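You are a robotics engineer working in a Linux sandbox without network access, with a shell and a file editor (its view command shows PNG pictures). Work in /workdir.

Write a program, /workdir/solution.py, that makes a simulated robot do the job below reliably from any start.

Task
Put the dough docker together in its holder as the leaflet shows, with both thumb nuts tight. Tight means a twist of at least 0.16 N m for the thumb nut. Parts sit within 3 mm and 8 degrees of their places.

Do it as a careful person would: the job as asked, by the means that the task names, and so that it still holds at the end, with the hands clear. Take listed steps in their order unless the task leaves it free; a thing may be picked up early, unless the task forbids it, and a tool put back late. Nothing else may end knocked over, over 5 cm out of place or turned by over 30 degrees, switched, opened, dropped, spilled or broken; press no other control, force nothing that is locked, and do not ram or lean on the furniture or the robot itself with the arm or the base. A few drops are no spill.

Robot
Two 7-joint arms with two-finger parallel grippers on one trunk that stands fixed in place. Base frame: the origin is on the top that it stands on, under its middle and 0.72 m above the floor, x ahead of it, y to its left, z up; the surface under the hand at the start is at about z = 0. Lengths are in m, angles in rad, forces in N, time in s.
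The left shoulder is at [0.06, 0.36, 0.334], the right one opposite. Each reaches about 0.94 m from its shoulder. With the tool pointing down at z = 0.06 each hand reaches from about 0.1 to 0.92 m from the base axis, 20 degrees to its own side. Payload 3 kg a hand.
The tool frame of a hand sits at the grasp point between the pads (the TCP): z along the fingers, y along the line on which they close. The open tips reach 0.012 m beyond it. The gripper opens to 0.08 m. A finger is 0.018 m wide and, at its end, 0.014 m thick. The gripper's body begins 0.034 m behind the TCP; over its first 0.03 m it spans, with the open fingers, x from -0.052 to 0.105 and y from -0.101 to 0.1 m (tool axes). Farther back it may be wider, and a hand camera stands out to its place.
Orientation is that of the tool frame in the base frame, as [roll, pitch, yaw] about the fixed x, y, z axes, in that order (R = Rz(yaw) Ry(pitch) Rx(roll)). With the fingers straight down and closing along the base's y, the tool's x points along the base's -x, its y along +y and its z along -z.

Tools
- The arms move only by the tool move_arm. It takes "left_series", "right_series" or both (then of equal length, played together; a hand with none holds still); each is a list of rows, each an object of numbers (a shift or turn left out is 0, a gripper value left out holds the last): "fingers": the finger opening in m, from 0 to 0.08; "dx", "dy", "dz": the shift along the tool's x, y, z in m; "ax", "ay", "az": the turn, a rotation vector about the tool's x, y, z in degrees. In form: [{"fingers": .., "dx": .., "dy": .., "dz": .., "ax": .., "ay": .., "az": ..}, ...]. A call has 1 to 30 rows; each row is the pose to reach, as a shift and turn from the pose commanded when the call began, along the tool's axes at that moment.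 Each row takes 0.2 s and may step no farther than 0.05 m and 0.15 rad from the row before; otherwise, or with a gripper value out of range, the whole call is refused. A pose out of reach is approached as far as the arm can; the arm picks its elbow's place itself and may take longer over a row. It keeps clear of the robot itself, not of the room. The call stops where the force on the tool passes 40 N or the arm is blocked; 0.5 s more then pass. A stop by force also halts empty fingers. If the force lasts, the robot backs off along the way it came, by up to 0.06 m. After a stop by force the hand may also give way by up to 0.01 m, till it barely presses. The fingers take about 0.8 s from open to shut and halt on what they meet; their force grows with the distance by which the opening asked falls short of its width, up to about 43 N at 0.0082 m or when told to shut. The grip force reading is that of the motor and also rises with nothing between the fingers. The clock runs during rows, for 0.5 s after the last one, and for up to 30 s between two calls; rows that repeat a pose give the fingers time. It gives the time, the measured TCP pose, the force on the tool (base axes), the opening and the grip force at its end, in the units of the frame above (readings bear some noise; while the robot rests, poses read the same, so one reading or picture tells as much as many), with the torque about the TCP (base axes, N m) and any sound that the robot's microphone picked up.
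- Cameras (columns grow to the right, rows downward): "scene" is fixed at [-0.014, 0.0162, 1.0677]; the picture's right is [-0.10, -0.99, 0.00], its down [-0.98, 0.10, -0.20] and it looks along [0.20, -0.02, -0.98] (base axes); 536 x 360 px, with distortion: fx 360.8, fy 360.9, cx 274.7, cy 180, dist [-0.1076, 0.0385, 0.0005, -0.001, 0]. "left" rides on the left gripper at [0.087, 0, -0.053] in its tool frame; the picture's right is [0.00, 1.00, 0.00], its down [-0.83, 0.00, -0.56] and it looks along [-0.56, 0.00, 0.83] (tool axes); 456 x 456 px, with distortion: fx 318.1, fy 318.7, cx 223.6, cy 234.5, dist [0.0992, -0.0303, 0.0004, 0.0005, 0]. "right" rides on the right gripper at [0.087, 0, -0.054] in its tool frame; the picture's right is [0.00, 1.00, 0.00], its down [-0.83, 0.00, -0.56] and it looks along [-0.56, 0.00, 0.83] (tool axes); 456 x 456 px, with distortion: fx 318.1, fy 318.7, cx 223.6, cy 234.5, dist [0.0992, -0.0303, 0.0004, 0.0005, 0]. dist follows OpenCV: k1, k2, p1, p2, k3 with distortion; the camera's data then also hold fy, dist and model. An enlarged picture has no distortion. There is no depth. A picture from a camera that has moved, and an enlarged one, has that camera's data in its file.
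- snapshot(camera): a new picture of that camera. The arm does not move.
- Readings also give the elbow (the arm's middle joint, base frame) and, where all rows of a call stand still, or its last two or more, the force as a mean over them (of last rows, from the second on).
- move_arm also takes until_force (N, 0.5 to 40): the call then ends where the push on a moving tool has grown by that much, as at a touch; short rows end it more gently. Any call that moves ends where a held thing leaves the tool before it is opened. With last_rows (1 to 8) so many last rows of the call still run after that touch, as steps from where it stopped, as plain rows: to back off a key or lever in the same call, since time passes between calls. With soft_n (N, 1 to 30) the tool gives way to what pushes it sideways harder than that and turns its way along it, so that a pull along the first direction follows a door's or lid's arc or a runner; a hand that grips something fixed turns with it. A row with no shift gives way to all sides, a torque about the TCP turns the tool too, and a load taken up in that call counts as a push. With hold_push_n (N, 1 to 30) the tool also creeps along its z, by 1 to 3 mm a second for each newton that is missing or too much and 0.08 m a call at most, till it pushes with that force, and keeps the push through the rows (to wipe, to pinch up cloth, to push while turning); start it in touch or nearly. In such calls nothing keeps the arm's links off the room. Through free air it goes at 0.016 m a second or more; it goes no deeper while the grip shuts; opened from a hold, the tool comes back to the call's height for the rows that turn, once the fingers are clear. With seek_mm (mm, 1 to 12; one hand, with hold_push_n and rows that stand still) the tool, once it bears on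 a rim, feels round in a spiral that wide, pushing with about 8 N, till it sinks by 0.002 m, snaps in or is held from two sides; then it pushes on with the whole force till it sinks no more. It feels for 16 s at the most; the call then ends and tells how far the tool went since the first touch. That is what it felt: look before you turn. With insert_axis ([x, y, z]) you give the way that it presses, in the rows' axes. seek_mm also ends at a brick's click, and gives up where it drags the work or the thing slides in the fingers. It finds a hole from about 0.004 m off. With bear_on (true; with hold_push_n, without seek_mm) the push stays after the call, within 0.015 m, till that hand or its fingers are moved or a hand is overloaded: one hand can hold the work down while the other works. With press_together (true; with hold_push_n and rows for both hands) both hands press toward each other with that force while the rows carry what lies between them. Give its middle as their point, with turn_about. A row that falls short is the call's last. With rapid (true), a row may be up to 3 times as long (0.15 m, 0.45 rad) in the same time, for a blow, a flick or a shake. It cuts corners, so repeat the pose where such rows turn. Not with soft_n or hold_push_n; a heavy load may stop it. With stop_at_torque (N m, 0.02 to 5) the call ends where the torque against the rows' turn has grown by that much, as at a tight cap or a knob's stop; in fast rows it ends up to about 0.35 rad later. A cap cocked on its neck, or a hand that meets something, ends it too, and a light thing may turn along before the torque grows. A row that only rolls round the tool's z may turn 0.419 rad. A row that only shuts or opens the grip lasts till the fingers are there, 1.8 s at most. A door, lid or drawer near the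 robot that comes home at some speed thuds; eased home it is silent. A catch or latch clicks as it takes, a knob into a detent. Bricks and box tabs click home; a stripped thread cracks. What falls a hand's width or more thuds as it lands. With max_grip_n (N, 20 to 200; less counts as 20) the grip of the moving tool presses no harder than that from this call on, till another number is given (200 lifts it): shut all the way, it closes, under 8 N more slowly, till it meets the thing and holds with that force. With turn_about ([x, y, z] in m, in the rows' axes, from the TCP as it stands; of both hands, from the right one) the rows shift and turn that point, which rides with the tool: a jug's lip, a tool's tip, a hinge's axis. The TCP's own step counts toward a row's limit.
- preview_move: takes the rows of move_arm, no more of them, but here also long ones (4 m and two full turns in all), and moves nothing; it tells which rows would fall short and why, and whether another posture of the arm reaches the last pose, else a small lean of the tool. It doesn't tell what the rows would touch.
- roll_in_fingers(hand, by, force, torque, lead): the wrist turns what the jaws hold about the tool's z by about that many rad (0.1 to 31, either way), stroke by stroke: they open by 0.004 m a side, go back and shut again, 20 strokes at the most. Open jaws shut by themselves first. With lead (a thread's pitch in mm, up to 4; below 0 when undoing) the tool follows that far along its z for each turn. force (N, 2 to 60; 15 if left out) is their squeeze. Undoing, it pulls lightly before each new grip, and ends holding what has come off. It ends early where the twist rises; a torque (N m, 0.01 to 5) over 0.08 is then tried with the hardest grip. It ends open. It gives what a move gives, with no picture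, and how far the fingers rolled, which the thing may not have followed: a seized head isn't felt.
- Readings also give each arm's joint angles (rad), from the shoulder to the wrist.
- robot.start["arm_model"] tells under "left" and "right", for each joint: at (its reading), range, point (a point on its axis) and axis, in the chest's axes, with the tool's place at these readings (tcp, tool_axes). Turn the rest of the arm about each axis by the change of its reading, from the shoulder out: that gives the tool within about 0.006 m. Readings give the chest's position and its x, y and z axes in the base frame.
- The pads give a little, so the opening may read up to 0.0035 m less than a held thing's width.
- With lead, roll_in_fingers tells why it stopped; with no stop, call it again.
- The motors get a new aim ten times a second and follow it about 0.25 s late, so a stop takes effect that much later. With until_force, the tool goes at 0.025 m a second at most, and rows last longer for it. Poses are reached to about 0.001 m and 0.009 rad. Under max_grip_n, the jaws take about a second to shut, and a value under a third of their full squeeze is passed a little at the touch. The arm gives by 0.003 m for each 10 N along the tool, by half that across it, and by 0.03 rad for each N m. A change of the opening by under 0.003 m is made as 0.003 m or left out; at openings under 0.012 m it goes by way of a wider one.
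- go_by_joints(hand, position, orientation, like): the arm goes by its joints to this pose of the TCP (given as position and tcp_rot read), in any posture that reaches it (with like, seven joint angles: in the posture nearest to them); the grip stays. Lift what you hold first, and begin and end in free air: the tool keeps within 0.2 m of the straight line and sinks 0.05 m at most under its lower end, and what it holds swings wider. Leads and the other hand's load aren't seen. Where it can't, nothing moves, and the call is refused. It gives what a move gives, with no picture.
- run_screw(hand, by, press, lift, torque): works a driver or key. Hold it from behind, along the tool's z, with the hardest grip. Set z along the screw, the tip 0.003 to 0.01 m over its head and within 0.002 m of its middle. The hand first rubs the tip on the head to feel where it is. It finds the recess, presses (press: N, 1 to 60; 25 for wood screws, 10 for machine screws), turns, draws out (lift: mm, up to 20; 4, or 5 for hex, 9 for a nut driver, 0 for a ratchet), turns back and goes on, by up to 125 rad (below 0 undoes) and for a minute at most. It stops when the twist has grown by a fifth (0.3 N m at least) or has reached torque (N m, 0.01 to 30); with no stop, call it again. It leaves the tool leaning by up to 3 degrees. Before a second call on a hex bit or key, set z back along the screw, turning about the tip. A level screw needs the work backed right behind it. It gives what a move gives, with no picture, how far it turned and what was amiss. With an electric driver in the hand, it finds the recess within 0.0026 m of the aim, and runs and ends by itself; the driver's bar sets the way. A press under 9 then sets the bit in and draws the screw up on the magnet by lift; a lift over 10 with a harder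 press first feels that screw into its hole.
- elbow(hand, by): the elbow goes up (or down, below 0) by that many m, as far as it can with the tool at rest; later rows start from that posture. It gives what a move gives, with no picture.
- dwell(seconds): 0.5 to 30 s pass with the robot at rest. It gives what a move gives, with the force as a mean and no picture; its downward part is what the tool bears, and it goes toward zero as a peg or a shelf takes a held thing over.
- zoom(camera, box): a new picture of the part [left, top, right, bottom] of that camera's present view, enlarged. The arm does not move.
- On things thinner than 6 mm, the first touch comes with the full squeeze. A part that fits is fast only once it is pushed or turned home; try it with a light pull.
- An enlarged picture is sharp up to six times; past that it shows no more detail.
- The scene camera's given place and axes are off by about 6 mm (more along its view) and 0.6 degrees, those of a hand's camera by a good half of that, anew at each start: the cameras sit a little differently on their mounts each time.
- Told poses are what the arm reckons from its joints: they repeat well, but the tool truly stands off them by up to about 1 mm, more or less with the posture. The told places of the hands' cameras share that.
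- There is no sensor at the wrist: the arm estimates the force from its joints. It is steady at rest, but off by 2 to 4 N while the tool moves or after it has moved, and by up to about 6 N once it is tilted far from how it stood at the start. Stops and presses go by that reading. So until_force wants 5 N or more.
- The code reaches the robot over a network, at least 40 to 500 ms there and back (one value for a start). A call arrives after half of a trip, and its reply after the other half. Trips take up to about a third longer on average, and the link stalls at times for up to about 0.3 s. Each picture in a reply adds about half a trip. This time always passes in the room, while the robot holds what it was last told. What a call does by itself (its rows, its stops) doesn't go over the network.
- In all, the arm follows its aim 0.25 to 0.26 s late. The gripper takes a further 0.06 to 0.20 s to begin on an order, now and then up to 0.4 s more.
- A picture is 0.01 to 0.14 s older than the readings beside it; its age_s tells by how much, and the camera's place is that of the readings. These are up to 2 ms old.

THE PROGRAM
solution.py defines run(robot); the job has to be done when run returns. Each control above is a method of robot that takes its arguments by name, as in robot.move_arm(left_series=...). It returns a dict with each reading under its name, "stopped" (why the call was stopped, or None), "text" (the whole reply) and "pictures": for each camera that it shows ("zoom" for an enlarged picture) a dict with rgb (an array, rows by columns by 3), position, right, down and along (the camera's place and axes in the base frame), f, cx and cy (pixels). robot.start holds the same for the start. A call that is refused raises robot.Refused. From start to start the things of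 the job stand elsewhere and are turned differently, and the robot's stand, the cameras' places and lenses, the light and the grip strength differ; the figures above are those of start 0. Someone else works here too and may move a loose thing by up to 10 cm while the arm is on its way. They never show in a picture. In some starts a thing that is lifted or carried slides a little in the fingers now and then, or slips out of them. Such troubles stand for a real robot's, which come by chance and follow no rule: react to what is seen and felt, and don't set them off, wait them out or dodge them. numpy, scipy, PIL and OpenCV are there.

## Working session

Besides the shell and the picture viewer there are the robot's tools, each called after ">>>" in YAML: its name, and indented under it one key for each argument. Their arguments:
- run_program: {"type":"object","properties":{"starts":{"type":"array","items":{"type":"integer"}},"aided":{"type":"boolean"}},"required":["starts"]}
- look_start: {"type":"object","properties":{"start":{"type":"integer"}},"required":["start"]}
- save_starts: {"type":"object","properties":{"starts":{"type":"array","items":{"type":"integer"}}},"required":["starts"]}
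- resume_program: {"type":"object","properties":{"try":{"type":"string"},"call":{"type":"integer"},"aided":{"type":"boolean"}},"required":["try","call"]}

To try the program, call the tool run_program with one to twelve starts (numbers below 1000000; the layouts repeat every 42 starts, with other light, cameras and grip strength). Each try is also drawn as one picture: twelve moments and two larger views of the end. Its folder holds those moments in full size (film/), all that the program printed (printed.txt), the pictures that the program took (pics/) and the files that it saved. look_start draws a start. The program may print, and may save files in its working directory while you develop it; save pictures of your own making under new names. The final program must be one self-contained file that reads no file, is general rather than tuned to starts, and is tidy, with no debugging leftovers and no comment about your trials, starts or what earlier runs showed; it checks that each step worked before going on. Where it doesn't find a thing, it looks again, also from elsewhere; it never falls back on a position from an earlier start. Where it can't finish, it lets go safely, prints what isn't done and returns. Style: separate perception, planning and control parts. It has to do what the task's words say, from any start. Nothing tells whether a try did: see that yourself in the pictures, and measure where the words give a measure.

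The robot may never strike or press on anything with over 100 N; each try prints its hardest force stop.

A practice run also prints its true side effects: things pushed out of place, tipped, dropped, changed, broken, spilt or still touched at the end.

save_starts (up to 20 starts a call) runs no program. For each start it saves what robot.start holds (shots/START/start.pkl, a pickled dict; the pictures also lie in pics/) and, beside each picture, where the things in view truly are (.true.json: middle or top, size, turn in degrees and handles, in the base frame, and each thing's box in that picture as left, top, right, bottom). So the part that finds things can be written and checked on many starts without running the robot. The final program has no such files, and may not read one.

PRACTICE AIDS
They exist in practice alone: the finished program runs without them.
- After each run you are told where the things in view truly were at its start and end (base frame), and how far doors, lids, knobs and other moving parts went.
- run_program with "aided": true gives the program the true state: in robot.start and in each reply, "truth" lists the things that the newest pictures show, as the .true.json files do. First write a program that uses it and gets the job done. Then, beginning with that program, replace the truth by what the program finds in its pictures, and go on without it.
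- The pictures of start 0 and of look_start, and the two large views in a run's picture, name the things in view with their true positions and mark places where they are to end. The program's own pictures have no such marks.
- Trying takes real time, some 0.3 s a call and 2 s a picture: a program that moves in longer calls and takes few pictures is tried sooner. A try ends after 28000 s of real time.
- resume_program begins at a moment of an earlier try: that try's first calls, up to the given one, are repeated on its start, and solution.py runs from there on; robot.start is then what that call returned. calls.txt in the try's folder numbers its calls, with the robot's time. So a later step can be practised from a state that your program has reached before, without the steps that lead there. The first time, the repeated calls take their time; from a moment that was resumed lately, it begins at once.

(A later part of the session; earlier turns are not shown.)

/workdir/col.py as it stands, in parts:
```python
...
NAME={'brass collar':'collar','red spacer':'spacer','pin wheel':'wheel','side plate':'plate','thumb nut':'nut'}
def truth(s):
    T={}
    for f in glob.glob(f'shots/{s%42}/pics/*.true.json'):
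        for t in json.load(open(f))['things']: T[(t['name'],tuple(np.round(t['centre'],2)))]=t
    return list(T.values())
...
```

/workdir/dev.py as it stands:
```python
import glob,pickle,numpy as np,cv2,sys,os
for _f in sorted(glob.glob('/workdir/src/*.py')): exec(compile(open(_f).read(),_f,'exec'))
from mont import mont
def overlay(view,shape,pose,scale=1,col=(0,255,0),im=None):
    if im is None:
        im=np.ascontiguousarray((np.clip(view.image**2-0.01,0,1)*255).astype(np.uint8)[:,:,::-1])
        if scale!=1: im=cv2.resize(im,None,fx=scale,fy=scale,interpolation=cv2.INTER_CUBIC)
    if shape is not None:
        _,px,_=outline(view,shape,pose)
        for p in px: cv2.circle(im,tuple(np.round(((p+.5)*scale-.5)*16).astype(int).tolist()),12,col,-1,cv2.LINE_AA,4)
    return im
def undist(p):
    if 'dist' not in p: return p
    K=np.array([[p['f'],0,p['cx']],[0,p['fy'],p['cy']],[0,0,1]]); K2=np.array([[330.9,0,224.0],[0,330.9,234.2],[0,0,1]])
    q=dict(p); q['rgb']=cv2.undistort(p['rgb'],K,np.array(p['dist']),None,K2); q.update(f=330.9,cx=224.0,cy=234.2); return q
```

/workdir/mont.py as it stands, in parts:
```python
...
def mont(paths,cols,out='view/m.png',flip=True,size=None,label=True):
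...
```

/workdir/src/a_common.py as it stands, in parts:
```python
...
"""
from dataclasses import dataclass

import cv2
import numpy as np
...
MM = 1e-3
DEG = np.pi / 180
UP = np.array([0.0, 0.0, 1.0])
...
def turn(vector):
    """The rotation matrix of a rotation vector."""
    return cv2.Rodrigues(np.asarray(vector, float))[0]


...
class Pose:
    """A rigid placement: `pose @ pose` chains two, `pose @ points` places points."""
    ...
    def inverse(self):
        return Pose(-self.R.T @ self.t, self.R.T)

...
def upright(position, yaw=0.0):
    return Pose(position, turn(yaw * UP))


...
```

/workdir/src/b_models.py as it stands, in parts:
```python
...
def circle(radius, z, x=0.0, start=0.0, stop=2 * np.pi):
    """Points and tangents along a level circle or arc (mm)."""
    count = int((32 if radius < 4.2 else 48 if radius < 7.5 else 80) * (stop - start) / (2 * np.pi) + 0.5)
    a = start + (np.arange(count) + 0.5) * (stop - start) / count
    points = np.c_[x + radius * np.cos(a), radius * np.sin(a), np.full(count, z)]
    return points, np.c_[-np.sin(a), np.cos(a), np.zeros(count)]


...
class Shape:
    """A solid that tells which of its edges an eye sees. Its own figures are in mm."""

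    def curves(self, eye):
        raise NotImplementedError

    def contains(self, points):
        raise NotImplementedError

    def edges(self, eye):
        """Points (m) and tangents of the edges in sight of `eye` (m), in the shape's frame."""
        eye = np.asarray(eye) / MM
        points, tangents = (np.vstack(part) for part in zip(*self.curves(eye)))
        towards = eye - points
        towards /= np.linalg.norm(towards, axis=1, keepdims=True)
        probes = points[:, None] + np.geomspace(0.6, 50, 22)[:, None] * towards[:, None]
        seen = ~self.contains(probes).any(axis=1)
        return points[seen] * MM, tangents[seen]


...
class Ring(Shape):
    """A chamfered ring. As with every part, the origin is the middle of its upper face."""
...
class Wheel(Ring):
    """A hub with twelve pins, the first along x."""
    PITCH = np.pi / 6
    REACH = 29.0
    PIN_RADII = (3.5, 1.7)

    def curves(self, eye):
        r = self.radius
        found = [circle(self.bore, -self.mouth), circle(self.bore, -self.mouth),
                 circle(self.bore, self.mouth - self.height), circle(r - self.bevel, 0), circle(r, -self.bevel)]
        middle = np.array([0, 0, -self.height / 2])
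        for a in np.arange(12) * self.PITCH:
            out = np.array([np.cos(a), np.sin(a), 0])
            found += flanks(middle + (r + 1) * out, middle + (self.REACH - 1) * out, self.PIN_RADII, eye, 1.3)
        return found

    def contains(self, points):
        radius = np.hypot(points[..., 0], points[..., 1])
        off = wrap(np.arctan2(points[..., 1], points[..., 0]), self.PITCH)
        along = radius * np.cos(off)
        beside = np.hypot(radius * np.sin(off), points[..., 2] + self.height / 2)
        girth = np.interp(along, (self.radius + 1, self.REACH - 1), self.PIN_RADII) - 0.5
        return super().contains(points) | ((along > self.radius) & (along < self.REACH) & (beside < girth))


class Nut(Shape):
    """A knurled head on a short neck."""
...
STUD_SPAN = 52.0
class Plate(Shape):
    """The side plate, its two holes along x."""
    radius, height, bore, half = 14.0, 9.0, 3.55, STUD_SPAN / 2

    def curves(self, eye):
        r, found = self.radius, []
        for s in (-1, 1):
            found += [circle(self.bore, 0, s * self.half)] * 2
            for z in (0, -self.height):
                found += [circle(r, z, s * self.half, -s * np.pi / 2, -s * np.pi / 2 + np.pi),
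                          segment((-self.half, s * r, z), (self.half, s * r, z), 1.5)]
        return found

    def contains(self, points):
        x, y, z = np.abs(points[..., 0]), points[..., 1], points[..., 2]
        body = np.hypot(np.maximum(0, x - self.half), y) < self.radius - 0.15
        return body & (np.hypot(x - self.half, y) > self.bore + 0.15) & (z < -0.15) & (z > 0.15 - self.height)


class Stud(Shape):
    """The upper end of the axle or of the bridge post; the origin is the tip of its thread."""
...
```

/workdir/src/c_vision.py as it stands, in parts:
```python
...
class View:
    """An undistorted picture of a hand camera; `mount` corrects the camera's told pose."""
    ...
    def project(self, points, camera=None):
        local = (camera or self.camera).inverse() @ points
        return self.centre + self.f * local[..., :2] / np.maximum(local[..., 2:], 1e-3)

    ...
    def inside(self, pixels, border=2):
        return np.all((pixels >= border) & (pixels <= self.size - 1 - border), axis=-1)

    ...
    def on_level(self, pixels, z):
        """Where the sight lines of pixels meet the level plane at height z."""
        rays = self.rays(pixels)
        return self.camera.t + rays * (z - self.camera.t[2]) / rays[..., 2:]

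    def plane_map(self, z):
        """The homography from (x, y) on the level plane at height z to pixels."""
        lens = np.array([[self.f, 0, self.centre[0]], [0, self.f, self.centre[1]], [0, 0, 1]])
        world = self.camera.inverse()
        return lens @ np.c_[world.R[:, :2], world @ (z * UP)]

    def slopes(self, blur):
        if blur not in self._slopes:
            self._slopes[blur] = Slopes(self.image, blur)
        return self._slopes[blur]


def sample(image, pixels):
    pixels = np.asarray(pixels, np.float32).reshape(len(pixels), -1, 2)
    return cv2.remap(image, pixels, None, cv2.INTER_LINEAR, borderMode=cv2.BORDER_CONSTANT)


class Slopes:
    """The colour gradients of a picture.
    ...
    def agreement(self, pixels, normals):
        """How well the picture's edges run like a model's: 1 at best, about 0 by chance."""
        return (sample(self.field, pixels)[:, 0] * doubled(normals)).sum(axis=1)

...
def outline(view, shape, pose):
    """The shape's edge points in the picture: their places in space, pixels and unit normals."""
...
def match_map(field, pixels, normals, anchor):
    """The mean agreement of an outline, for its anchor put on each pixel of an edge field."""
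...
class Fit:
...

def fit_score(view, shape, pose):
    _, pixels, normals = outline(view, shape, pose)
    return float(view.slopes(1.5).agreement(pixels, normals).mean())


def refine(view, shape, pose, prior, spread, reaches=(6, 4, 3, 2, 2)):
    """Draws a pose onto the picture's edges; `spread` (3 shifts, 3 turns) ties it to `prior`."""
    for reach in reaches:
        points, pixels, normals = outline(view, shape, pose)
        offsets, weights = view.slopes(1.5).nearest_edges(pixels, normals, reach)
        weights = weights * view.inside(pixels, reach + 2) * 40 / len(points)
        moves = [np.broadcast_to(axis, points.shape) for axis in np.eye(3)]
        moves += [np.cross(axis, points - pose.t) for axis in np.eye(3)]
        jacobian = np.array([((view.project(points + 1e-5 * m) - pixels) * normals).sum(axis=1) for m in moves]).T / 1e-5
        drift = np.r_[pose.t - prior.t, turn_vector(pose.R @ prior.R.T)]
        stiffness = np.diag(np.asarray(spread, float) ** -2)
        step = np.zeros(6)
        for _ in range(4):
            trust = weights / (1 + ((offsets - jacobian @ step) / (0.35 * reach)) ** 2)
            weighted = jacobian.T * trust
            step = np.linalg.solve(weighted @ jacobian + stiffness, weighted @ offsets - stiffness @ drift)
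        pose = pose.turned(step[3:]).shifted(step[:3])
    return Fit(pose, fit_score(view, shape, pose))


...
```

```bash
cd /workdir && cat >> src/b_models.py <<'EOF'


class Frame(Shape):
    """The tops of the axle and the bridge post; the origin is the axle's tip, x points to the handle.

    `bare` tells how far below their tips the two stand free.
    """

    def __init__(self, bare=(45.0, 40.0)):
        self.studs = ((Stud(5.0, 0.6, bare[0]), np.zeros(3)), (Stud(9.0, 0.0, bare[1]), np.array([STUD_SPAN, 0, 0])))

    def curves(self, eye):
        return [(points + at, tangents) for stud, at in self.studs for points, tangents in stud.curves(eye - at)]

    def contains(self, points):
        return np.any([stud.contains(points - at) for stud, at in self.studs], axis=0)


SHAPES = {"collar": Ring(12.5, 9.0), "spacer": Ring(11.0, 10.0), "wheel": Wheel(19.0, 9.0),
          "plate": Plate(), "nut": Nut()}
EOF
python3 - <<'EOF'
s=open('/workdir/src/b_models.py').read()
s=s.replace('''    """A solid that tells which of its edges an eye sees. Its own figures are in mm."""
''','''    """A solid that tells which of its edges an eye sees. Its own figures are in mm."""
    yaws = (0.0,)
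''')
s=s.replace('''    PIN_RADII = (3.5, 1.7)
''','''    PIN_RADII = (3.5, 1.7)
    yaws = np.arange(0, 30, 5) * DEG
''')
s=s.replace('''14.0, 9.0, 3.55, STUD_SPAN / 2
''','''14.0, 9.0, 3.55, STUD_SPAN / 2
    yaws = np.arange(0, 180, 6) * DEG
''')
open('/workdir/src/b_models.py','w').write(s)
EOF
cat > src/d_survey.py <<'EOF'


# ======================================================================================
# Perception: what lies and stands on the top
# ======================================================================================

@dataclass(eq=False)
class Part:
    kind: str
    pose: Pose
    score: float

    @property
    def shape(self):
        return SHAPES[self.kind]


def past_fingers(view):
    """The mask of the pixels that the open fingers leave free."""
    columns, rows = np.meshgrid(*((np.arange(n) - c) / view.f for n, c in zip(view.size, view.centre)))
    return (rows < 0.23) | ((np.abs(columns) < 0.28) & (rows < 0.5))


def tints(view):
    """Redness, blueness and brightness of each pixel as logarithms, against the grey top's."""
    logs = 2 * np.log(cv2.GaussianBlur(view.image, (0, 0), 0.7))
    found = np.dstack([logs[..., 0] - logs[..., 1], logs[..., 2] - logs[..., 1], logs.mean(axis=2)])
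    some = found[::4, ::4].reshape(-1, 3)
    greyer = np.hypot(some[:, 0], some[:, 1]) <= np.quantile(np.hypot(some[:, 0], some[:, 1]), 0.7)
    return found - np.median(some[greyer], axis=0)


def has_colour(view, kind, pose):
    """Whether the upper face of a part at this pose has the colour of its kind."""
    face = circle(8.7, 0)[0] * MM
    red, blue, bright = np.median(sample(view.tints, view.project(pose @ face))[:, 0], axis=0)
    if kind == "spacer":
        return red > 0.4 and blue > -0.45
    if kind == "collar":
        return blue < -0.3 and 0.03 < red < -0.55 * blue
    return np.hypot(red, blue) < 0.2 and bright > {"wheel": -0.1, "nut": -0.9, "plate": -3.0}[kind]


class Plan:
    """A view redrawn as seen from straight above, true to scale on the level plane at height z."""
    STEP = 1.25 * MM

    def __init__(self, view, z):
        self.z = z
        reach = 1.1 * (view.camera.t[2] - z)
        self.corner = view.camera.t[:2] - reach
        self.count = int(2 * reach / self.STEP)
        cells = np.array([[self.STEP, 0, self.corner[0]], [0, self.STEP, self.corner[1]], [0, 0, 1]])
        self.to_pixels = view.plane_map(z) @ cells
        self.valid = cv2.erode(self.redraw(past_fingers(view).astype(np.float32)), np.ones((5, 5), np.uint8)) > 0.99
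        shrink = 0.4 * self.STEP * view.f / (view.camera.t[2] - z)
        image = cv2.GaussianBlur(view.image, (0, 0), shrink) if shrink > 0.6 else view.image
        self.field = Slopes(self.redraw(image), 0.8, self.valid).field * self.valid[..., None]

    def redraw(self, image):
        return cv2.warpPerspective(image, self.to_pixels, (self.count, self.count),
                                   flags=cv2.WARP_INVERSE_MAP | cv2.INTER_LINEAR)

    def matches(self, shape, least):
        """The poses at which the edges look like the shape's from above, the best first."""
        points, tangents = shape.edges([0, 0, 1.0])
        maps = np.array([match_map(self.field, (turned @ points)[:, :2] / self.STEP,
                                   (turned @ np.cross(tangents, UP))[:, :2], np.zeros(2))
                         for turned in (upright(np.zeros(3), yaw) for yaw in shape.yaws)])
        best = maps.max(axis=0)
        rows, columns = np.nonzero((best > least) & self.valid & (best == cv2.dilate(best, np.ones((9, 9), np.uint8))))
        return [upright([*(self.corner + self.STEP * np.array([columns[i], rows[i]])), self.z],
                        shape.yaws[maps[:, rows[i], columns[i]].argmax()])
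                for i in np.argsort(-best[rows, columns])[:30]]


LYING = (5 * MM, 5 * MM, 0.4 * MM, 0.003, 0.003, 0.1)


def parts_in(view):
    """The parts that seem to lie flat on the top in one wide view."""
    plans, found = {}, []
    for kind, shape in SHAPES.items():
        z = shape.height * MM
        plans[z] = plans.get(z) or Plan(view, z)
        for pose in plans[z].matches(shape, 0.25):
            if has_colour(view, kind, pose):
                fit = refine(view, shape, pose, pose, LYING, reaches=(2, 1.5), blur=0.8)
                found.append(Part(kind, fit.pose, fit.score))
    return found
EOF
python3 - <<'EOF'
s=open('/workdir/src/c_vision.py').read()
s=s.replace('''def fit_score(view, shape, pose):
    _, pixels, normals = outline(view, shape, pose)
    return float(view.slopes(1.5).agreement(pixels, normals).mean())''','''def fit_score(view, shape, pose, blur=1.5):
    _, pixels, normals = outline(view, shape, pose)
    return float(view.slopes(blur).agreement(pixels, normals).mean())''')
s=s.replace("reaches=(6, 4, 3, 2, 2)):","reaches=(6, 4, 3, 2, 2), blur=1.5):").replace("view.slopes(1.5).nearest_edges","view.slopes(blur).nearest_edges").replace("return Fit(pose, fit_score(view, shape, pose))","return Fit(pose, fit_score(view, shape, pose, blur))")
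s=s.replace('''    def slopes(self, blur):''','''    @cached_property
    def tints(self):
        """Redness, blueness and brightness of each pixel as logarithms, against those of the grey top."""
        logs = 2 * np.log(cv2.GaussianBlur(self.image, (0, 0), 0.7))
        tints = np.dstack([logs[..., 0] - logs[..., 1], logs[..., 2] - logs[..., 1], logs.mean(axis=2)])
        some = tints[::4, ::4].reshape(-1, 3)
        chroma = np.hypot(some[:, 0], some[:, 1])
        return tints - np.median(some[chroma <= np.quantile(chroma, 0.7)], axis=0)

    def slopes(self, blur):''')
open('/workdir/src/c_vision.py','w').write(s)
s=open('/workdir/src/d_survey.py').read()
a=s.index('def tints(view)'); b=s.index('def has_colour')
open('/workdir/src/d_survey.py','w').write(s[:a]+s[b:])
s=open('/workdir/src/a_common.py').read()
s=s.replace("from dataclasses import dataclass\n","from dataclasses import dataclass\nfrom functools import cached_property\n")
open('/workdir/src/a_common.py','w').write(s)
EOF
cat > t2.py <<'EOF'
from col import *
import time
acc={}
for s in (0,15,18,27):
    L=pickle.load(open(f'runs/012_start{s}/log.pkl','rb'))
    T=[(NAME[t['name']],np.array(t['centre'])) for t in truth(s) if t['name'] in NAME]
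    t0=time.time()
    for e in [e for e in L['log'] if e['tag']=='survey'][::3]:
        v=View(undist(e['pic']),Pose()); F=parts_in(v); m=past_fingers(v)
        for p in F:
            d=[(np.linalg.norm(c[:2]-p.pose.t[:2]),k) for k,c in T]; dd,k=min(d)
            acc.setdefault((p.kind,'true' if dd<0.012 and k==p.kind else 'on '+k if dd<0.035 else 'false'),[]).append(p.score)
        for k,c in T:
            px=v.project(c)
            if v.inside(px,20) and m[int(px[1]),int(px[0])] and not any(p.kind==k and np.linalg.norm(c[:2]-p.pose.t[:2])<0.012 for p in F): print('miss',s,k,c,px.round())
    print(s,len(T),time.time()-t0)
for k in sorted(acc): print(k,len(acc[k]),np.round(np.quantile(acc[k],[0,.1,.5,.9,1]),2))
EOF
python3 t2.py
```

```text
0 16 13.77807068824768
15 14 13.407121896743774
miss 18 wheel [0.524 0.237 0.005] [411. 200.]
18 16 13.709302186965942
miss 27 nut [0.367 0.098 0.008] [134. 318.]
27 15 13.442995071411133
('collar', 'false') 22 [0.24 0.27 0.4  0.68 0.87]
('collar', 'true') 22 [0.39 0.72 0.86 0.91 0.94]
('nut', 'false') 215 [0.1  0.21 0.34 0.48 0.61]
('nut', 'on collar') 5 [0.23 0.26 0.31 0.32 0.33]
('nut', 'on nut') 7 [0.15 0.22 0.37 0.4  0.42]
('nut', 'on plate') 18 [0.25 0.46 0.59 0.68 0.75]
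('nut', 'on spacer') 10 [0.13 0.21 0.28 0.34 0.35]
('nut', 'on wheel') 148 [0.02 0.13 0.23 0.34 0.42]
('nut', 'true') 24 [0.29 0.38 0.71 0.89 0.9 ]
('plate', 'false') 297 [0.15 0.26 0.34 0.43 0.53]
('plate', 'on collar') 37 [0.29 0.31 0.38 0.43 0.63]
('plate', 'on nut') 10 [0.32 0.37 0.44 0.52 0.56]
('plate', 'on plate') 1 [0.26 0.26 0.26 0.26 0.26]
('plate', 'on spacer') 78 [0.29 0.33 0.39 0.48 0.66]
('plate', 'true') 17 [0.36 0.4  0.81 0.93 0.94]
('spacer', 'false') 19 [0.27 0.37 0.52 0.74 0.93]
('spacer', 'true') 48 [0.48 0.83 0.9  0.94 0.95]
('wheel', 'false') 117 [0.06 0.14 0.2  0.25 0.7 ]
('wheel', 'on nut') 10 [0.14 0.21 0.26 0.29 0.32]
('wheel', 'on wheel') 45 [0.13 0.19 0.22 0.26 0.61]
('wheel', 'true') 55 [0.29 0.67 0.73 0.76 0.78]
```

```bash
cd /workdir && python3 - <<'EOF'
s=open('/workdir/src/d_survey.py').read()
a=s.index('def has_colour')
s=s[:a]+'''def looks_like(view, kind, pose):
    """Whether a part at this pose has the colour of its kind, and a dark hole."""
    shape = SHAPES[kind]
    hole = np.array([shape.half * MM if kind == "plate" else 0.0, 0.0, 0.0])
    face = view.project(pose @ (hole + circle(8.7, 0)[0] * MM))
    red, blue, bright = np.median(sample(view.tints, face)[:, 0], axis=0)
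    rim, inside = (np.median(sample(view.image, pixels).max(axis=2))
                   for pixels in (face, view.project(pose @ (hole + circle(0.5 * shape.bore, 0)[0] * MM))))
    if kind == "spacer":
        return red > 0.4 and blue > -0.45
    if kind == "collar":
        return blue < -0.3 and 0.03 < red < -0.55 * blue
    darkest = {"wheel": -0.1, "nut": -0.9, "plate": -3.0}[kind]
    return np.hypot(red, blue) < 0.2 and bright > darkest and inside < 0.93 * rim


class Plan:
    """A wide view redrawn as seen from straight above, true to scale on the level plane at height z."""
    STEP = 1.4 * MM

    def __init__(self, view, z):
        self.z = z
        height = view.camera.t[2] - z
        rays = view.rays([(u, v) for u in (0, view.size[0]) for v in (0, view.centre[1] + 0.5 * view.f)])
        corners = np.clip(rays[:, :2] / np.maximum(-rays[:, 2:], 1e-3), -1.1, 1.1) * height + view.camera.t[:2]
        self.corner = corners.min(axis=0)
        self.count = tuple((np.ptp(corners, axis=0) / self.STEP + 8).astype(int).tolist())
        cells = np.array([[self.STEP, 0, self.corner[0]], [0, self.STEP, self.corner[1]], [0, 0, 1]])
        self.to_pixels = view.plane_map(z) @ cells
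        self.valid = cv2.erode(self.redraw(past_fingers(view).astype(np.float32)), np.ones((5, 5), np.uint8)) > 0.99
        blur = 0.4 * self.STEP * view.f / height
        image = cv2.GaussianBlur(view.image, (0, 0), blur) if blur > 0.6 else view.image
        self.field = Slopes(self.redraw(image), 0.8, self.valid).field * self.valid[..., None]

    def redraw(self, image):
        return cv2.warpPerspective(image, self.to_pixels, self.count, flags=cv2.WARP_INVERSE_MAP | cv2.INTER_LINEAR)

    def matches(self, shape, least=0.3):
        """The poses at which the edges look like the shape's from above."""
        points, tangents = shape.edges(UP)
        maps = np.array([match_map(self.field, (turned @ points)[:, :2] / self.STEP,
                                   (turned @ np.cross(tangents, UP))[:, :2], np.zeros(2))
                         for turned in (upright(np.zeros(3), yaw) for yaw in shape.yaws)])
        best = maps.max(axis=0)
        peaks = np.argwhere((best > least) & self.valid & (best == cv2.dilate(best, np.ones((11, 11), np.uint8))))
        return [upright([*(self.corner + self.STEP * np.array([column, row])), self.z],
                        shape.yaws[maps[:, row, column].argmax()]) for row, column in peaks]


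LYING = (5 * MM, 5 * MM, 0.4 * MM, 0.003, 0.003, 0.1)


def overlap(one, other):
    """Whether two sightings cannot be two parts that lie side by side."""
    return gap(other, one.pose.t[None])[0] < 0.5 * one.shape.radius * MM


def gap(part, points):
    """The level distances of points from a part's outline, below zero inside it."""
    local = np.abs(part.pose.inverse() @ np.c_[points[:, :2], np.full(len(points), part.pose.t[2])]) / MM
    reach = Wheel.REACH if part.kind == "wheel" else part.shape.radius
    return (np.hypot(np.maximum(0, local[:, 0] - (Plate.half if part.kind == "plate" else 0)), local[:, 1]) - reach) * MM


def best_apart(parts):
    """The best of the sightings that leave each other room."""
    kept = []
    for part in sorted(parts, key=lambda part: -part.score):
        if not any(overlap(part, other) or overlap(other, part) for other in kept):
            kept.append(part)
    return kept


def parts_in(view):
    """The parts that seem to lie flat on the top in one wide view."""
    plans, found = {}, []
    for kind, shape in SHAPES.items():
        z = shape.height * MM
        plans[z] = plans.get(z) or Plan(view, z)
        for pose in plans[z].matches(shape):
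            if looks_like(view, kind, pose):
                fit = refine(view, shape, pose, pose, LYING, reaches=(2, 1.5), blur=0.8)
                found.append(Part(kind, fit.pose, fit.score / shape.usual_score))
    return best_apart(part for part in found if part.score > 0.55)


def parts_in_all(views):
    """The parts that several wide views agree on; a score is the mean over a part's three best views."""
    sightings = [part for view in views for part in parts_in(view)]
    merged = []
    for part in best_apart(sightings):
        scores = sorted(other.score for other in sightings
                        if other.kind == part.kind and np.linalg.norm(other.pose.t - part.pose.t) < 5 * MM)
        merged.append(Part(part.kind, part.pose, sum(scores[-3:]) / 3))
    return [part for part in merged if part.score > 0.28]
'''
open('/workdir/src/d_survey.py','w').write(s)
s=open('/workdir/src/b_models.py').read()
s=s.replace("    yaws = (0.0,)\n","    yaws = (0.0,)\n    usual_score = 0.9\n").replace("    yaws = np.arange(0, 30, 5) * DEG\n","    yaws = np.arange(0, 30, 6) * DEG\n    usual_score = 0.76\n").replace("np.arange(0, 180, 6)","np.arange(0, 180, 7.5)")
open('/workdir/src/b_models.py','w').write(s)
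EOF
cat > t2.py <<'EOF'
from col import *
import time
for s in (0,15,18,27):
    L=pickle.load(open(f'runs/012_start{s}/log.pkl','rb'))
    TT={(t['name'],tuple(np.round(t['centre'],3))):t for e in L['log'] for t in e['truth']}
    T=[(NAME[t['name']],np.array(t['centre'])) for t in TT.values() if t['name'] in NAME]
    t0=time.time()
    F=parts_in_all([View(undist(e['pic']),Pose()) for e in L['log'] if e['tag']=='survey'])
    print(s,len(T),len(F),time.time()-t0)
    o=[]
    for p in F:
        dd,k=min((np.linalg.norm(c[:2]-p.pose.t[:2]),k) for k,c in T)
        if dd<0.012 and k==p.kind: o.append('%s %.2f %.0f'%(k[:2],p.score,dd*1e3))
        else: print('  false',p.kind,np.round(p.pose.t,3),round(p.score,2))
    print('  ',' | '.join(o))
    for k,c in T:
        if not any(p.kind==k and np.linalg.norm(c[:2]-p.pose.t[:2])<0.012 for p in F): print('  miss',k,c)
EOF
python3 t2.py
```

```text
0 16 17 14.696722507476807
  false nut [0.051 0.277 0.016] 0.41
   sp 1.05 3 | sp 1.04 3 | sp 1.04 3 | co 1.04 3 | pl 1.03 6 | sp 1.02 3 | sp 1.02 4 | co 1.01 3 | nu 1.00 4 | wh 0.98 6 | wh 0.97 5 | wh 0.96 4 | nu 0.94 3 | wh 0.96 4 | wh 0.94 5 | wh 0.91 4
15 16 21 14.804371118545532
  false collar [0.462 0.451 0.009] 0.67
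  false spacer [0.545 0.33  0.01 ] 0.64
  false spacer [0.236 0.401 0.01 ] 0.57
  false plate [ 0.303 -0.133  0.009] 0.39
  false nut [0.057 0.27  0.016] 0.39
   sp 1.05 7 | pl 1.04 4 | sp 1.04 0 | sp 1.03 2 | sp 1.01 1 | co 1.00 1 | wh 1.00 5 | nu 0.88 3 | sp 0.99 1 | wh 0.98 6 | wh 0.96 5 | co 0.97 1 | wh 0.96 5 | wh 0.94 3 | wh 0.94 3 | nu 0.80 5
18 16 17 14.433324813842773
  false nut [0.054 0.285 0.016] 0.7
   sp 1.05 4 | sp 1.03 3 | sp 1.01 4 | wh 1.03 4 | pl 1.02 4 | sp 1.02 4 | wh 1.02 5 | co 0.99 3 | sp 1.01 6 | wh 1.00 4 | wh 0.99 7 | co 0.97 4 | wh 0.95 8 | nu 0.84 3 | nu 0.83 4 | wh 0.86 7
27 16 20 15.147653341293335
  false nut [0.049 0.28  0.016] 0.45
  false nut [-0.029  0.294  0.016] 0.4
  false spacer [0.543 0.443 0.01 ] 0.39
  false nut [ 0.535 -0.294  0.016] 0.37
   nu 1.04 4 | sp 1.04 5 | sp 1.04 6 | nu 1.01 4 | sp 1.03 5 | wh 1.02 4 | co 1.03 4 | sp 1.02 3 | sp 1.02 6 | wh 1.02 3 | co 1.00 5 | wh 1.00 4 | wh 0.99 4 | wh 0.95 5 | wh 0.93 3 | pl 0.90 5
```

```bash
cd /workdir && cat >> src/d_survey.py <<'EOF'


class Grid:
    """Square cells over the part of the top that the arms reach."""
    LOW, HIGH = np.array([-0.16, -0.72]), np.array([0.92, 0.72])

    def __init__(self, step):
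        self.step = step
        self.count = tuple(np.ceil((self.HIGH - self.LOW) / step).astype(int).tolist())
        self.to_top = np.array([[step, 0, self.LOW[0]], [0, step, self.LOW[1]], [0, 0, 1]])
        self.cells = self.LOW + step * np.dstack(np.meshgrid(*map(np.arange, self.count)))

    def redraw(self, view, image, z):
        """An image of a view as it falls on the cells of the level plane at height z."""
        ahead = view.camera.inverse() @ np.dstack([self.cells, np.full(self.cells.shape[:2], z)])
        return (ahead[..., 2] > 0) * cv2.warpPerspective(image.astype(np.float32), view.plane_map(z) @ self.to_top,
                                                        self.count, flags=cv2.WARP_INVERSE_MAP | cv2.INTER_LINEAR)


HOLDER = ((-0.044, 0.206), 0.039)
SLOT = ((-0.014, 0.066), 0.014)
TIP_HEIGHT = 0.164


def within(points, box, margin=0.0):
    (back, front), half = box
    return (points[..., 0] > back - margin) & (points[..., 0] < front + margin) & (np.abs(points[..., 1]) < half + margin)


def find_holder(views):
    """A rough pose of the frame, from the holder's long patch of wood with the slot at one end."""
    grid = Grid(4 * MM)
    wood, seen = 0.0, 0.0
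    for view in views:
        red, blue = view.tints[..., 0], view.tints[..., 1]
        free = past_fingers(view)
        wood += grid.redraw(view, free & (red > 0.18) & (blue < -0.18) & (red < -1.6 * blue), 0.018)
        seen += grid.redraw(view, free, 0.018)
    wood = ((wood / np.maximum(seen, 1)) ** 2).astype(np.float32)
    around = grid.step * np.dstack(np.meshgrid(*[np.arange(-60, 61)] * 2, 0)).reshape(121, 121, 3)
    best = Fit(Pose(), -1.0)
    for yaw in np.arange(0, 360, 3) * DEG:
        local = around @ turn(yaw * UP)
        slot = within(local, SLOT)
        board = within(local, HOLDER) & ~slot
        rim = within(local, HOLDER, 0.016) & ~within(local, HOLDER)
        pattern = board / board.sum() - 0.7 * rim / rim.sum() - 0.3 * slot / slot.sum()
        _, score, _, (column, row) = cv2.minMaxLoc(cv2.filter2D(wood, -1, pattern, borderType=cv2.BORDER_CONSTANT))
        if score > best.score:
            best = Fit(upright([*grid.cells[row, column], TIP_HEIGHT], yaw), score)
    return best


def raised_points(views):
    """Points on whatever stands above the top, by sweeping level planes through views taken side by side."""
    def patch(image):
        return cv2.blur(image, (7, 7))

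    first, others = views[0], views[1:]
    greys = [cv2.GaussianBlur(view.image.mean(axis=2), (0, 0), 0.8) for view in views]
    mean = patch(greys[0])
    spread = np.maximum(patch(greys[0] ** 2) - mean ** 2, 0)
    grain = 4 * np.quantile(spread, 0.2) + 2e-5
    eye = first.camera.t[2]
    levels = eye - 1 / np.linspace(1 / (eye + 0.03), 1 / (eye - 0.29), 100)
    free = past_fingers(first).astype(np.float32)
    likeness = np.ones((len(levels), *mean.shape), np.float32)
    for alike, z in zip(likeness, levels):
        for view, grey in zip(others, greys[1:]):
            shift = view.plane_map(z) @ np.linalg.inv(first.plane_map(z))
            moved, there = (cv2.warpPerspective(image, shift, mean.shape[::-1], flags=cv2.WARP_INVERSE_MAP | cv2.INTER_LINEAR)
                            for image in (grey, free))
            moved_mean = patch(moved)
            shared = patch(moved * greys[0]) - moved_mean * mean
            np.minimum(alike, (patch(there) > 0.99) * 2 * shared / (spread + patch(moved ** 2) - moved_mean ** 2 + grain), out=alike)
    level, best = likeness.argmax(axis=0), likeness.max(axis=0)
    likeness[np.abs(np.arange(len(levels))[:, None, None] - level) <= 3] = 0
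    sure = (best > 0.8) & (1 - likeness.max(axis=0) > 2 * (1 - best)) & (patch(free) > 0.99) & (level < len(levels) - 1)
    steady = np.where(sure, 16 * (level + 10), 0).astype(np.int16)
    cv2.filterSpeckles(steady, 0, 40, 16)
    rows, columns = np.nonzero((steady > 0) & (levels[level] > 0.028))
    return first.on_level(np.c_[columns, rows], levels[level[rows, columns]][:, None])
EOF
cat > t3.py <<'EOF'
from col import *
import time
ims=[]
for s in (0,15,18,27):
    L=pickle.load(open(f'runs/012_start{s}/log.pkl','rb'))
    TT={(t['name'],tuple(np.round(t['centre'],3))):t for e in L['log'] for t in e['truth']}
    V=[View(undist(e['pic']),Pose()) for e in L['log'] if e['tag']=='survey']
    t0=time.time(); f=find_holder(V); print(s,np.round(f.pose.t,3),round(f.pose.yaw/DEG),round(f.score,2),time.time()-t0,[t['centre'] for t in truth(s)+list(TT.values()) if 'frame' in t['name']][:1])
    t0=time.time(); P=np.vstack([raised_points(V[i:i+3]) for i in range(0,18,3)]); print(len(P),time.time()-t0)
    g=Grid(0.003); H=np.zeros(g.count[::-1]); ij=np.round((P[:,:2]-g.LOW)/g.step).astype(int); ok=(ij>=0).all(1)&(ij<g.count).all(1)
    np.maximum.at(H,(ij[ok,1],ij[ok,0]),P[ok,2])
    im=cv2.applyColorMap((H/0.3*255).astype(np.uint8),cv2.COLORMAP_JET); im[H==0]=0
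    im=cv2.resize(im,None,fx=2,fy=2,interpolation=cv2.INTER_NEAREST)
    for t in TT.values():
        c=((np.array(t['centre'][:2])-g.LOW)/g.step*2).astype(int)
        if t['name'] in NAME: cv2.circle(im,tuple(c.tolist()),int(max(t['size'])/2/g.step*2),(255,255,255),1)
    ims.append(np.ascontiguousarray(im.transpose(1,0,2)[40:]))
mont(ims,2)
EOF
python3 t3.py
```

```text
0 [0.228 0.016 0.164] 0 0.72 0.6728119850158691 []
57237 6.016793966293335
15 [ 0.276 -0.132  0.164] 0 0.75 0.6853506565093994 [[0.374, -0.13, 0.086]]
69553 6.19391942024231
18 [0.28  0.072 0.164] 0 0.72 0.6460866928100586 []
53378 5.236905574798584
27 [ 0.272 -0.032  0.164] 0 0.75 0.6464531421661377 [[0.374, -0.03, 0.086]]
56985 5.503041505813599
```

View /workdir/view/m.png

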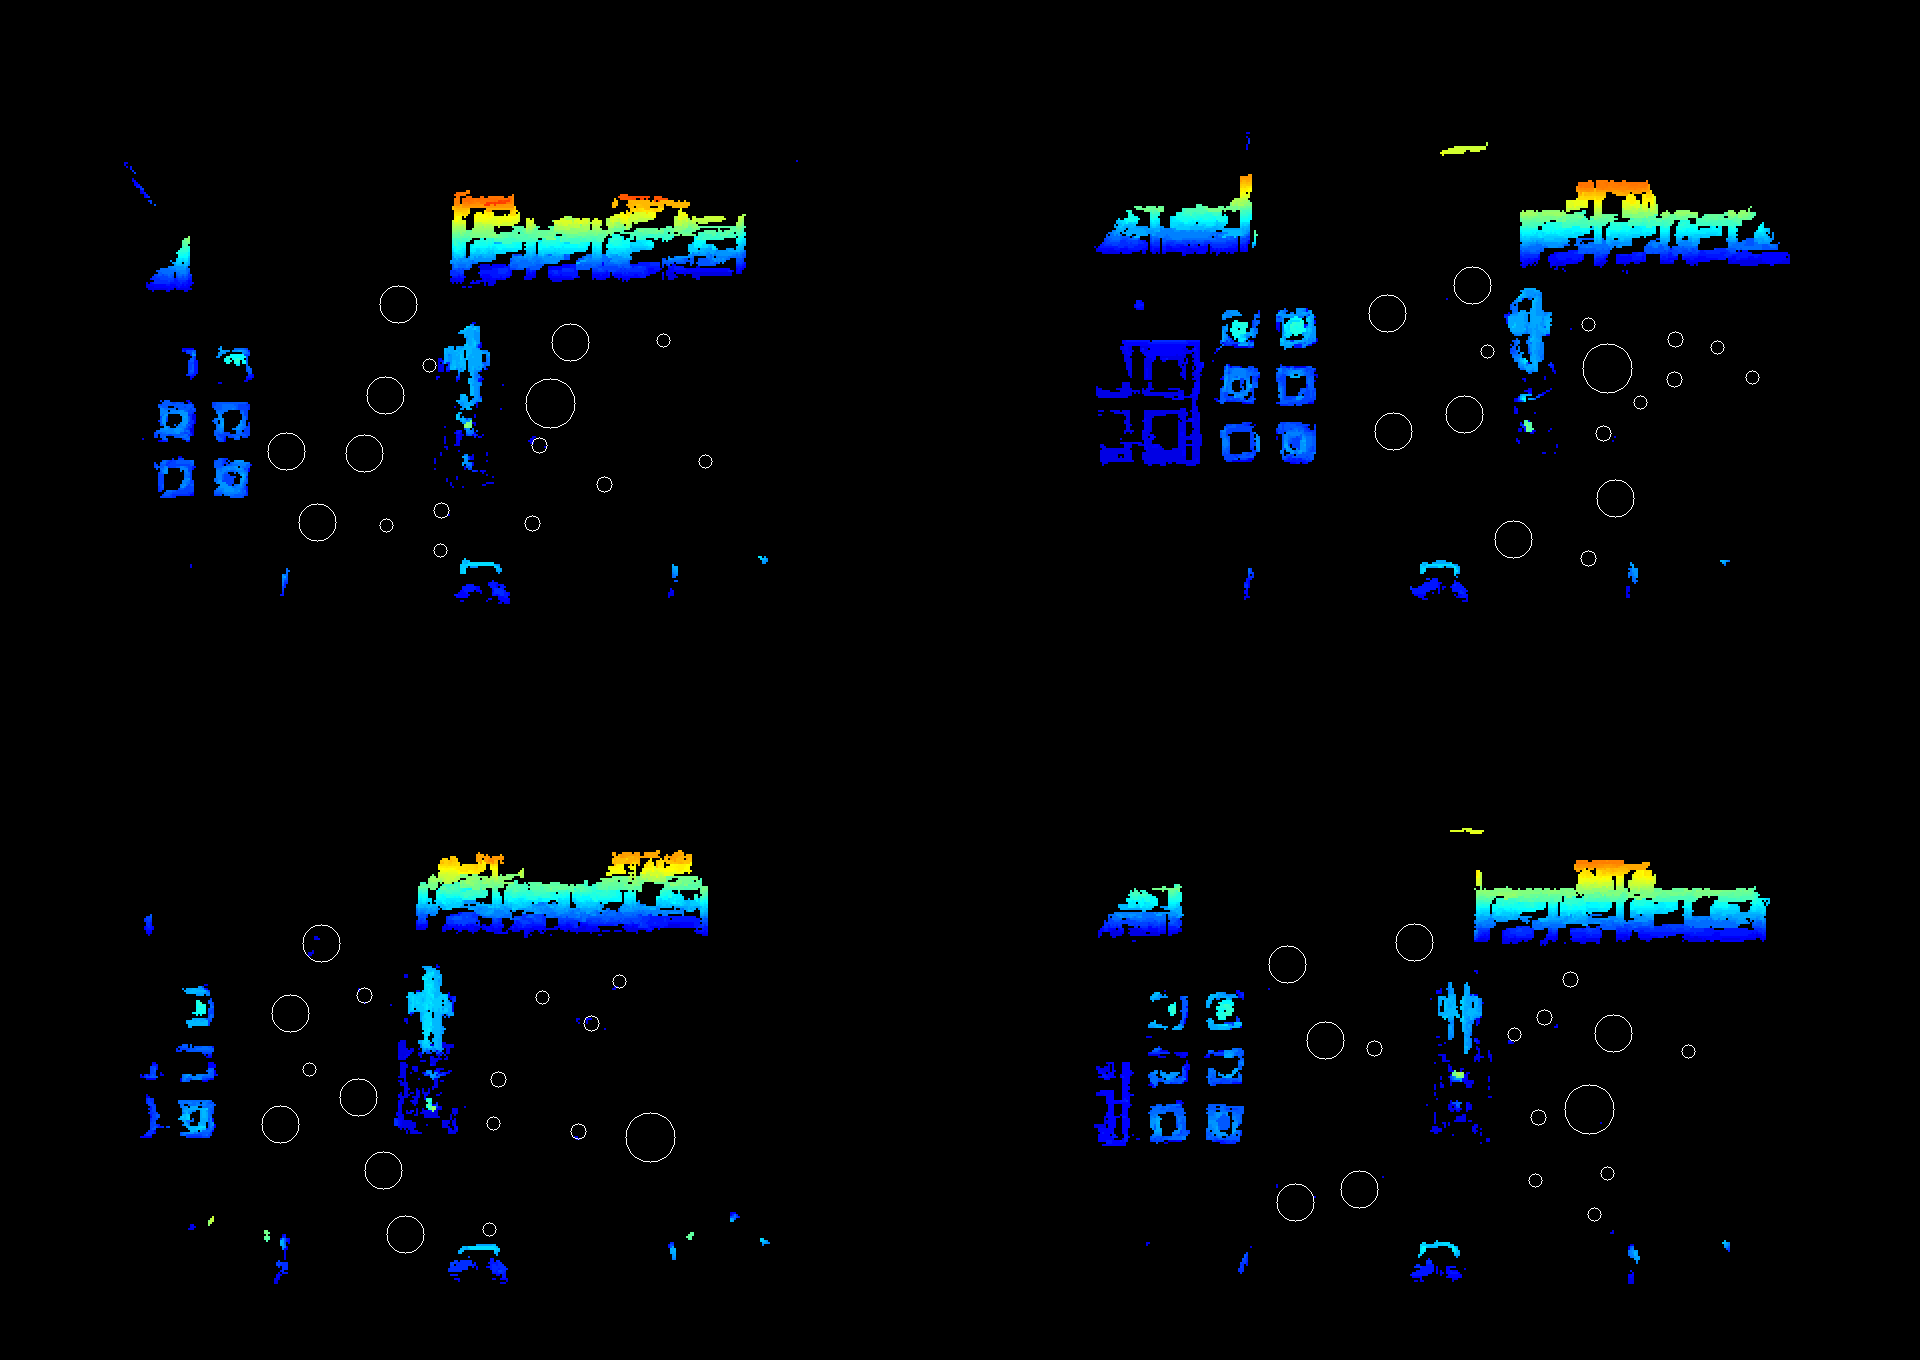

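```bash
cd /workdir && python3 - <<'EOF'
from col import *
P=[]
for s in range(42):
    T=[t for t in truth(s) if t['name'] in NAME]
    for t in T: P.append((np.hypot(*t['centre'][:2]),s,NAME[t['name']],t['centre'][:2],len(T)))
for p in sorted(P)[:14]: print(p)
print()
for p in sorted(P,key=lambda p:min(np.hypot(p[3][0]-0.06,p[3][1]-y) for y in(-.36,.36)))[:8]: print(p)
L=pickle.load(open('runs/012_start18/log.pkl','rb'))
ims=[e['pic']['rgb'][:,:,::-1] for e in L['log'] if e['tag']=='survey']
mont([ims[6],ims[3],ims[15]],3,size=600,out='view/a.png')
EOF
ls runs/012_start18/film; python3 - <<'EOF'
import cv2,numpy as np,glob
f=sorted(glob.glob('/workdir/runs/012_start18/film/*'))
a=cv2.imread('/workdir/view/a.png'); b=[cv2.imread(x) for x in f[-2:]]
b=np.hstack([cv2.resize(x,(900,int(900*x.shape[0]/x.shape[1]))) for x in b])
cv2.imwrite('/workdir/view/m.png',np.vstack([a,b]))
EOF
```

```text
(np.float64(0.08605230967266363), 25, 'spacer', [0.086, 0.003], 16)
(np.float64(0.08700574693662481), 17, 'nut', [0.087, 0.001], 16)
(np.float64(0.09701546268507923), 18, 'spacer', [0.096, -0.014], 16)
(np.float64(0.10026464980241043), 19, 'spacer', [0.063, -0.078], 16)
(np.float64(0.10322790320451153), 16, 'wheel', [0.084, -0.06], 16)
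(np.float64(0.10720074626605917), 7, 'spacer', [0.064, -0.086], 16)
(np.float64(0.11098198051936178), 0, 'spacer', [0.094, 0.059], 16)
(np.float64(0.11352973178863764), 3, 'wheel', [0.108, 0.035], 16)
(np.float64(0.11672617529928753), 10, 'collar', [0.115, -0.02], 16)
(np.float64(0.1188696765369537), 35, 'wheel', [0.117, -0.021], 16)
(np.float64(0.12503599481749245), 30, 'wheel', [0.125, -0.003], 15)
(np.float64(0.1277810627597063), 22, 'nut', [0.122, -0.038], 16)
(np.float64(0.12949517365523705), 17, 'collar', [0.112, 0.065], 16)
(np.float64(0.1327742444904131), 19, 'spacer', [0.123, -0.05], 16)

(np.float64(0.3247660696562989), 34, 'spacer', [0.152, -0.287], 16)
(np.float64(0.35450952032350275), 6, 'wheel', [0.179, 0.306], 16)
(np.float64(0.3821544190507288), 16, 'spacer', [0.191, -0.331], 16)
(np.float64(0.2892542134524578), 1, 'wheel', [0.142, 0.252], 16)
(np.float64(0.2793420841906926), 0, 'wheel', [0.136, 0.244], 16)
(np.float64(0.28418479903049), 41, 'wheel', [0.144, 0.245], 16)
(np.float64(0.3147983481532265), 15, 'wheel', [0.173, -0.263], 14)
(np.float64(0.2204926302623287), 21, 'plate', [0.064, -0.211], 12)
00_0s.png
01_5s.png
02_12s.png
03_12s.png
04_18s.png
05_26s.png
06_33s.png
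07_38s.png
08_44s.png
09_44s.png
10_49s.png
11_49s.png
```

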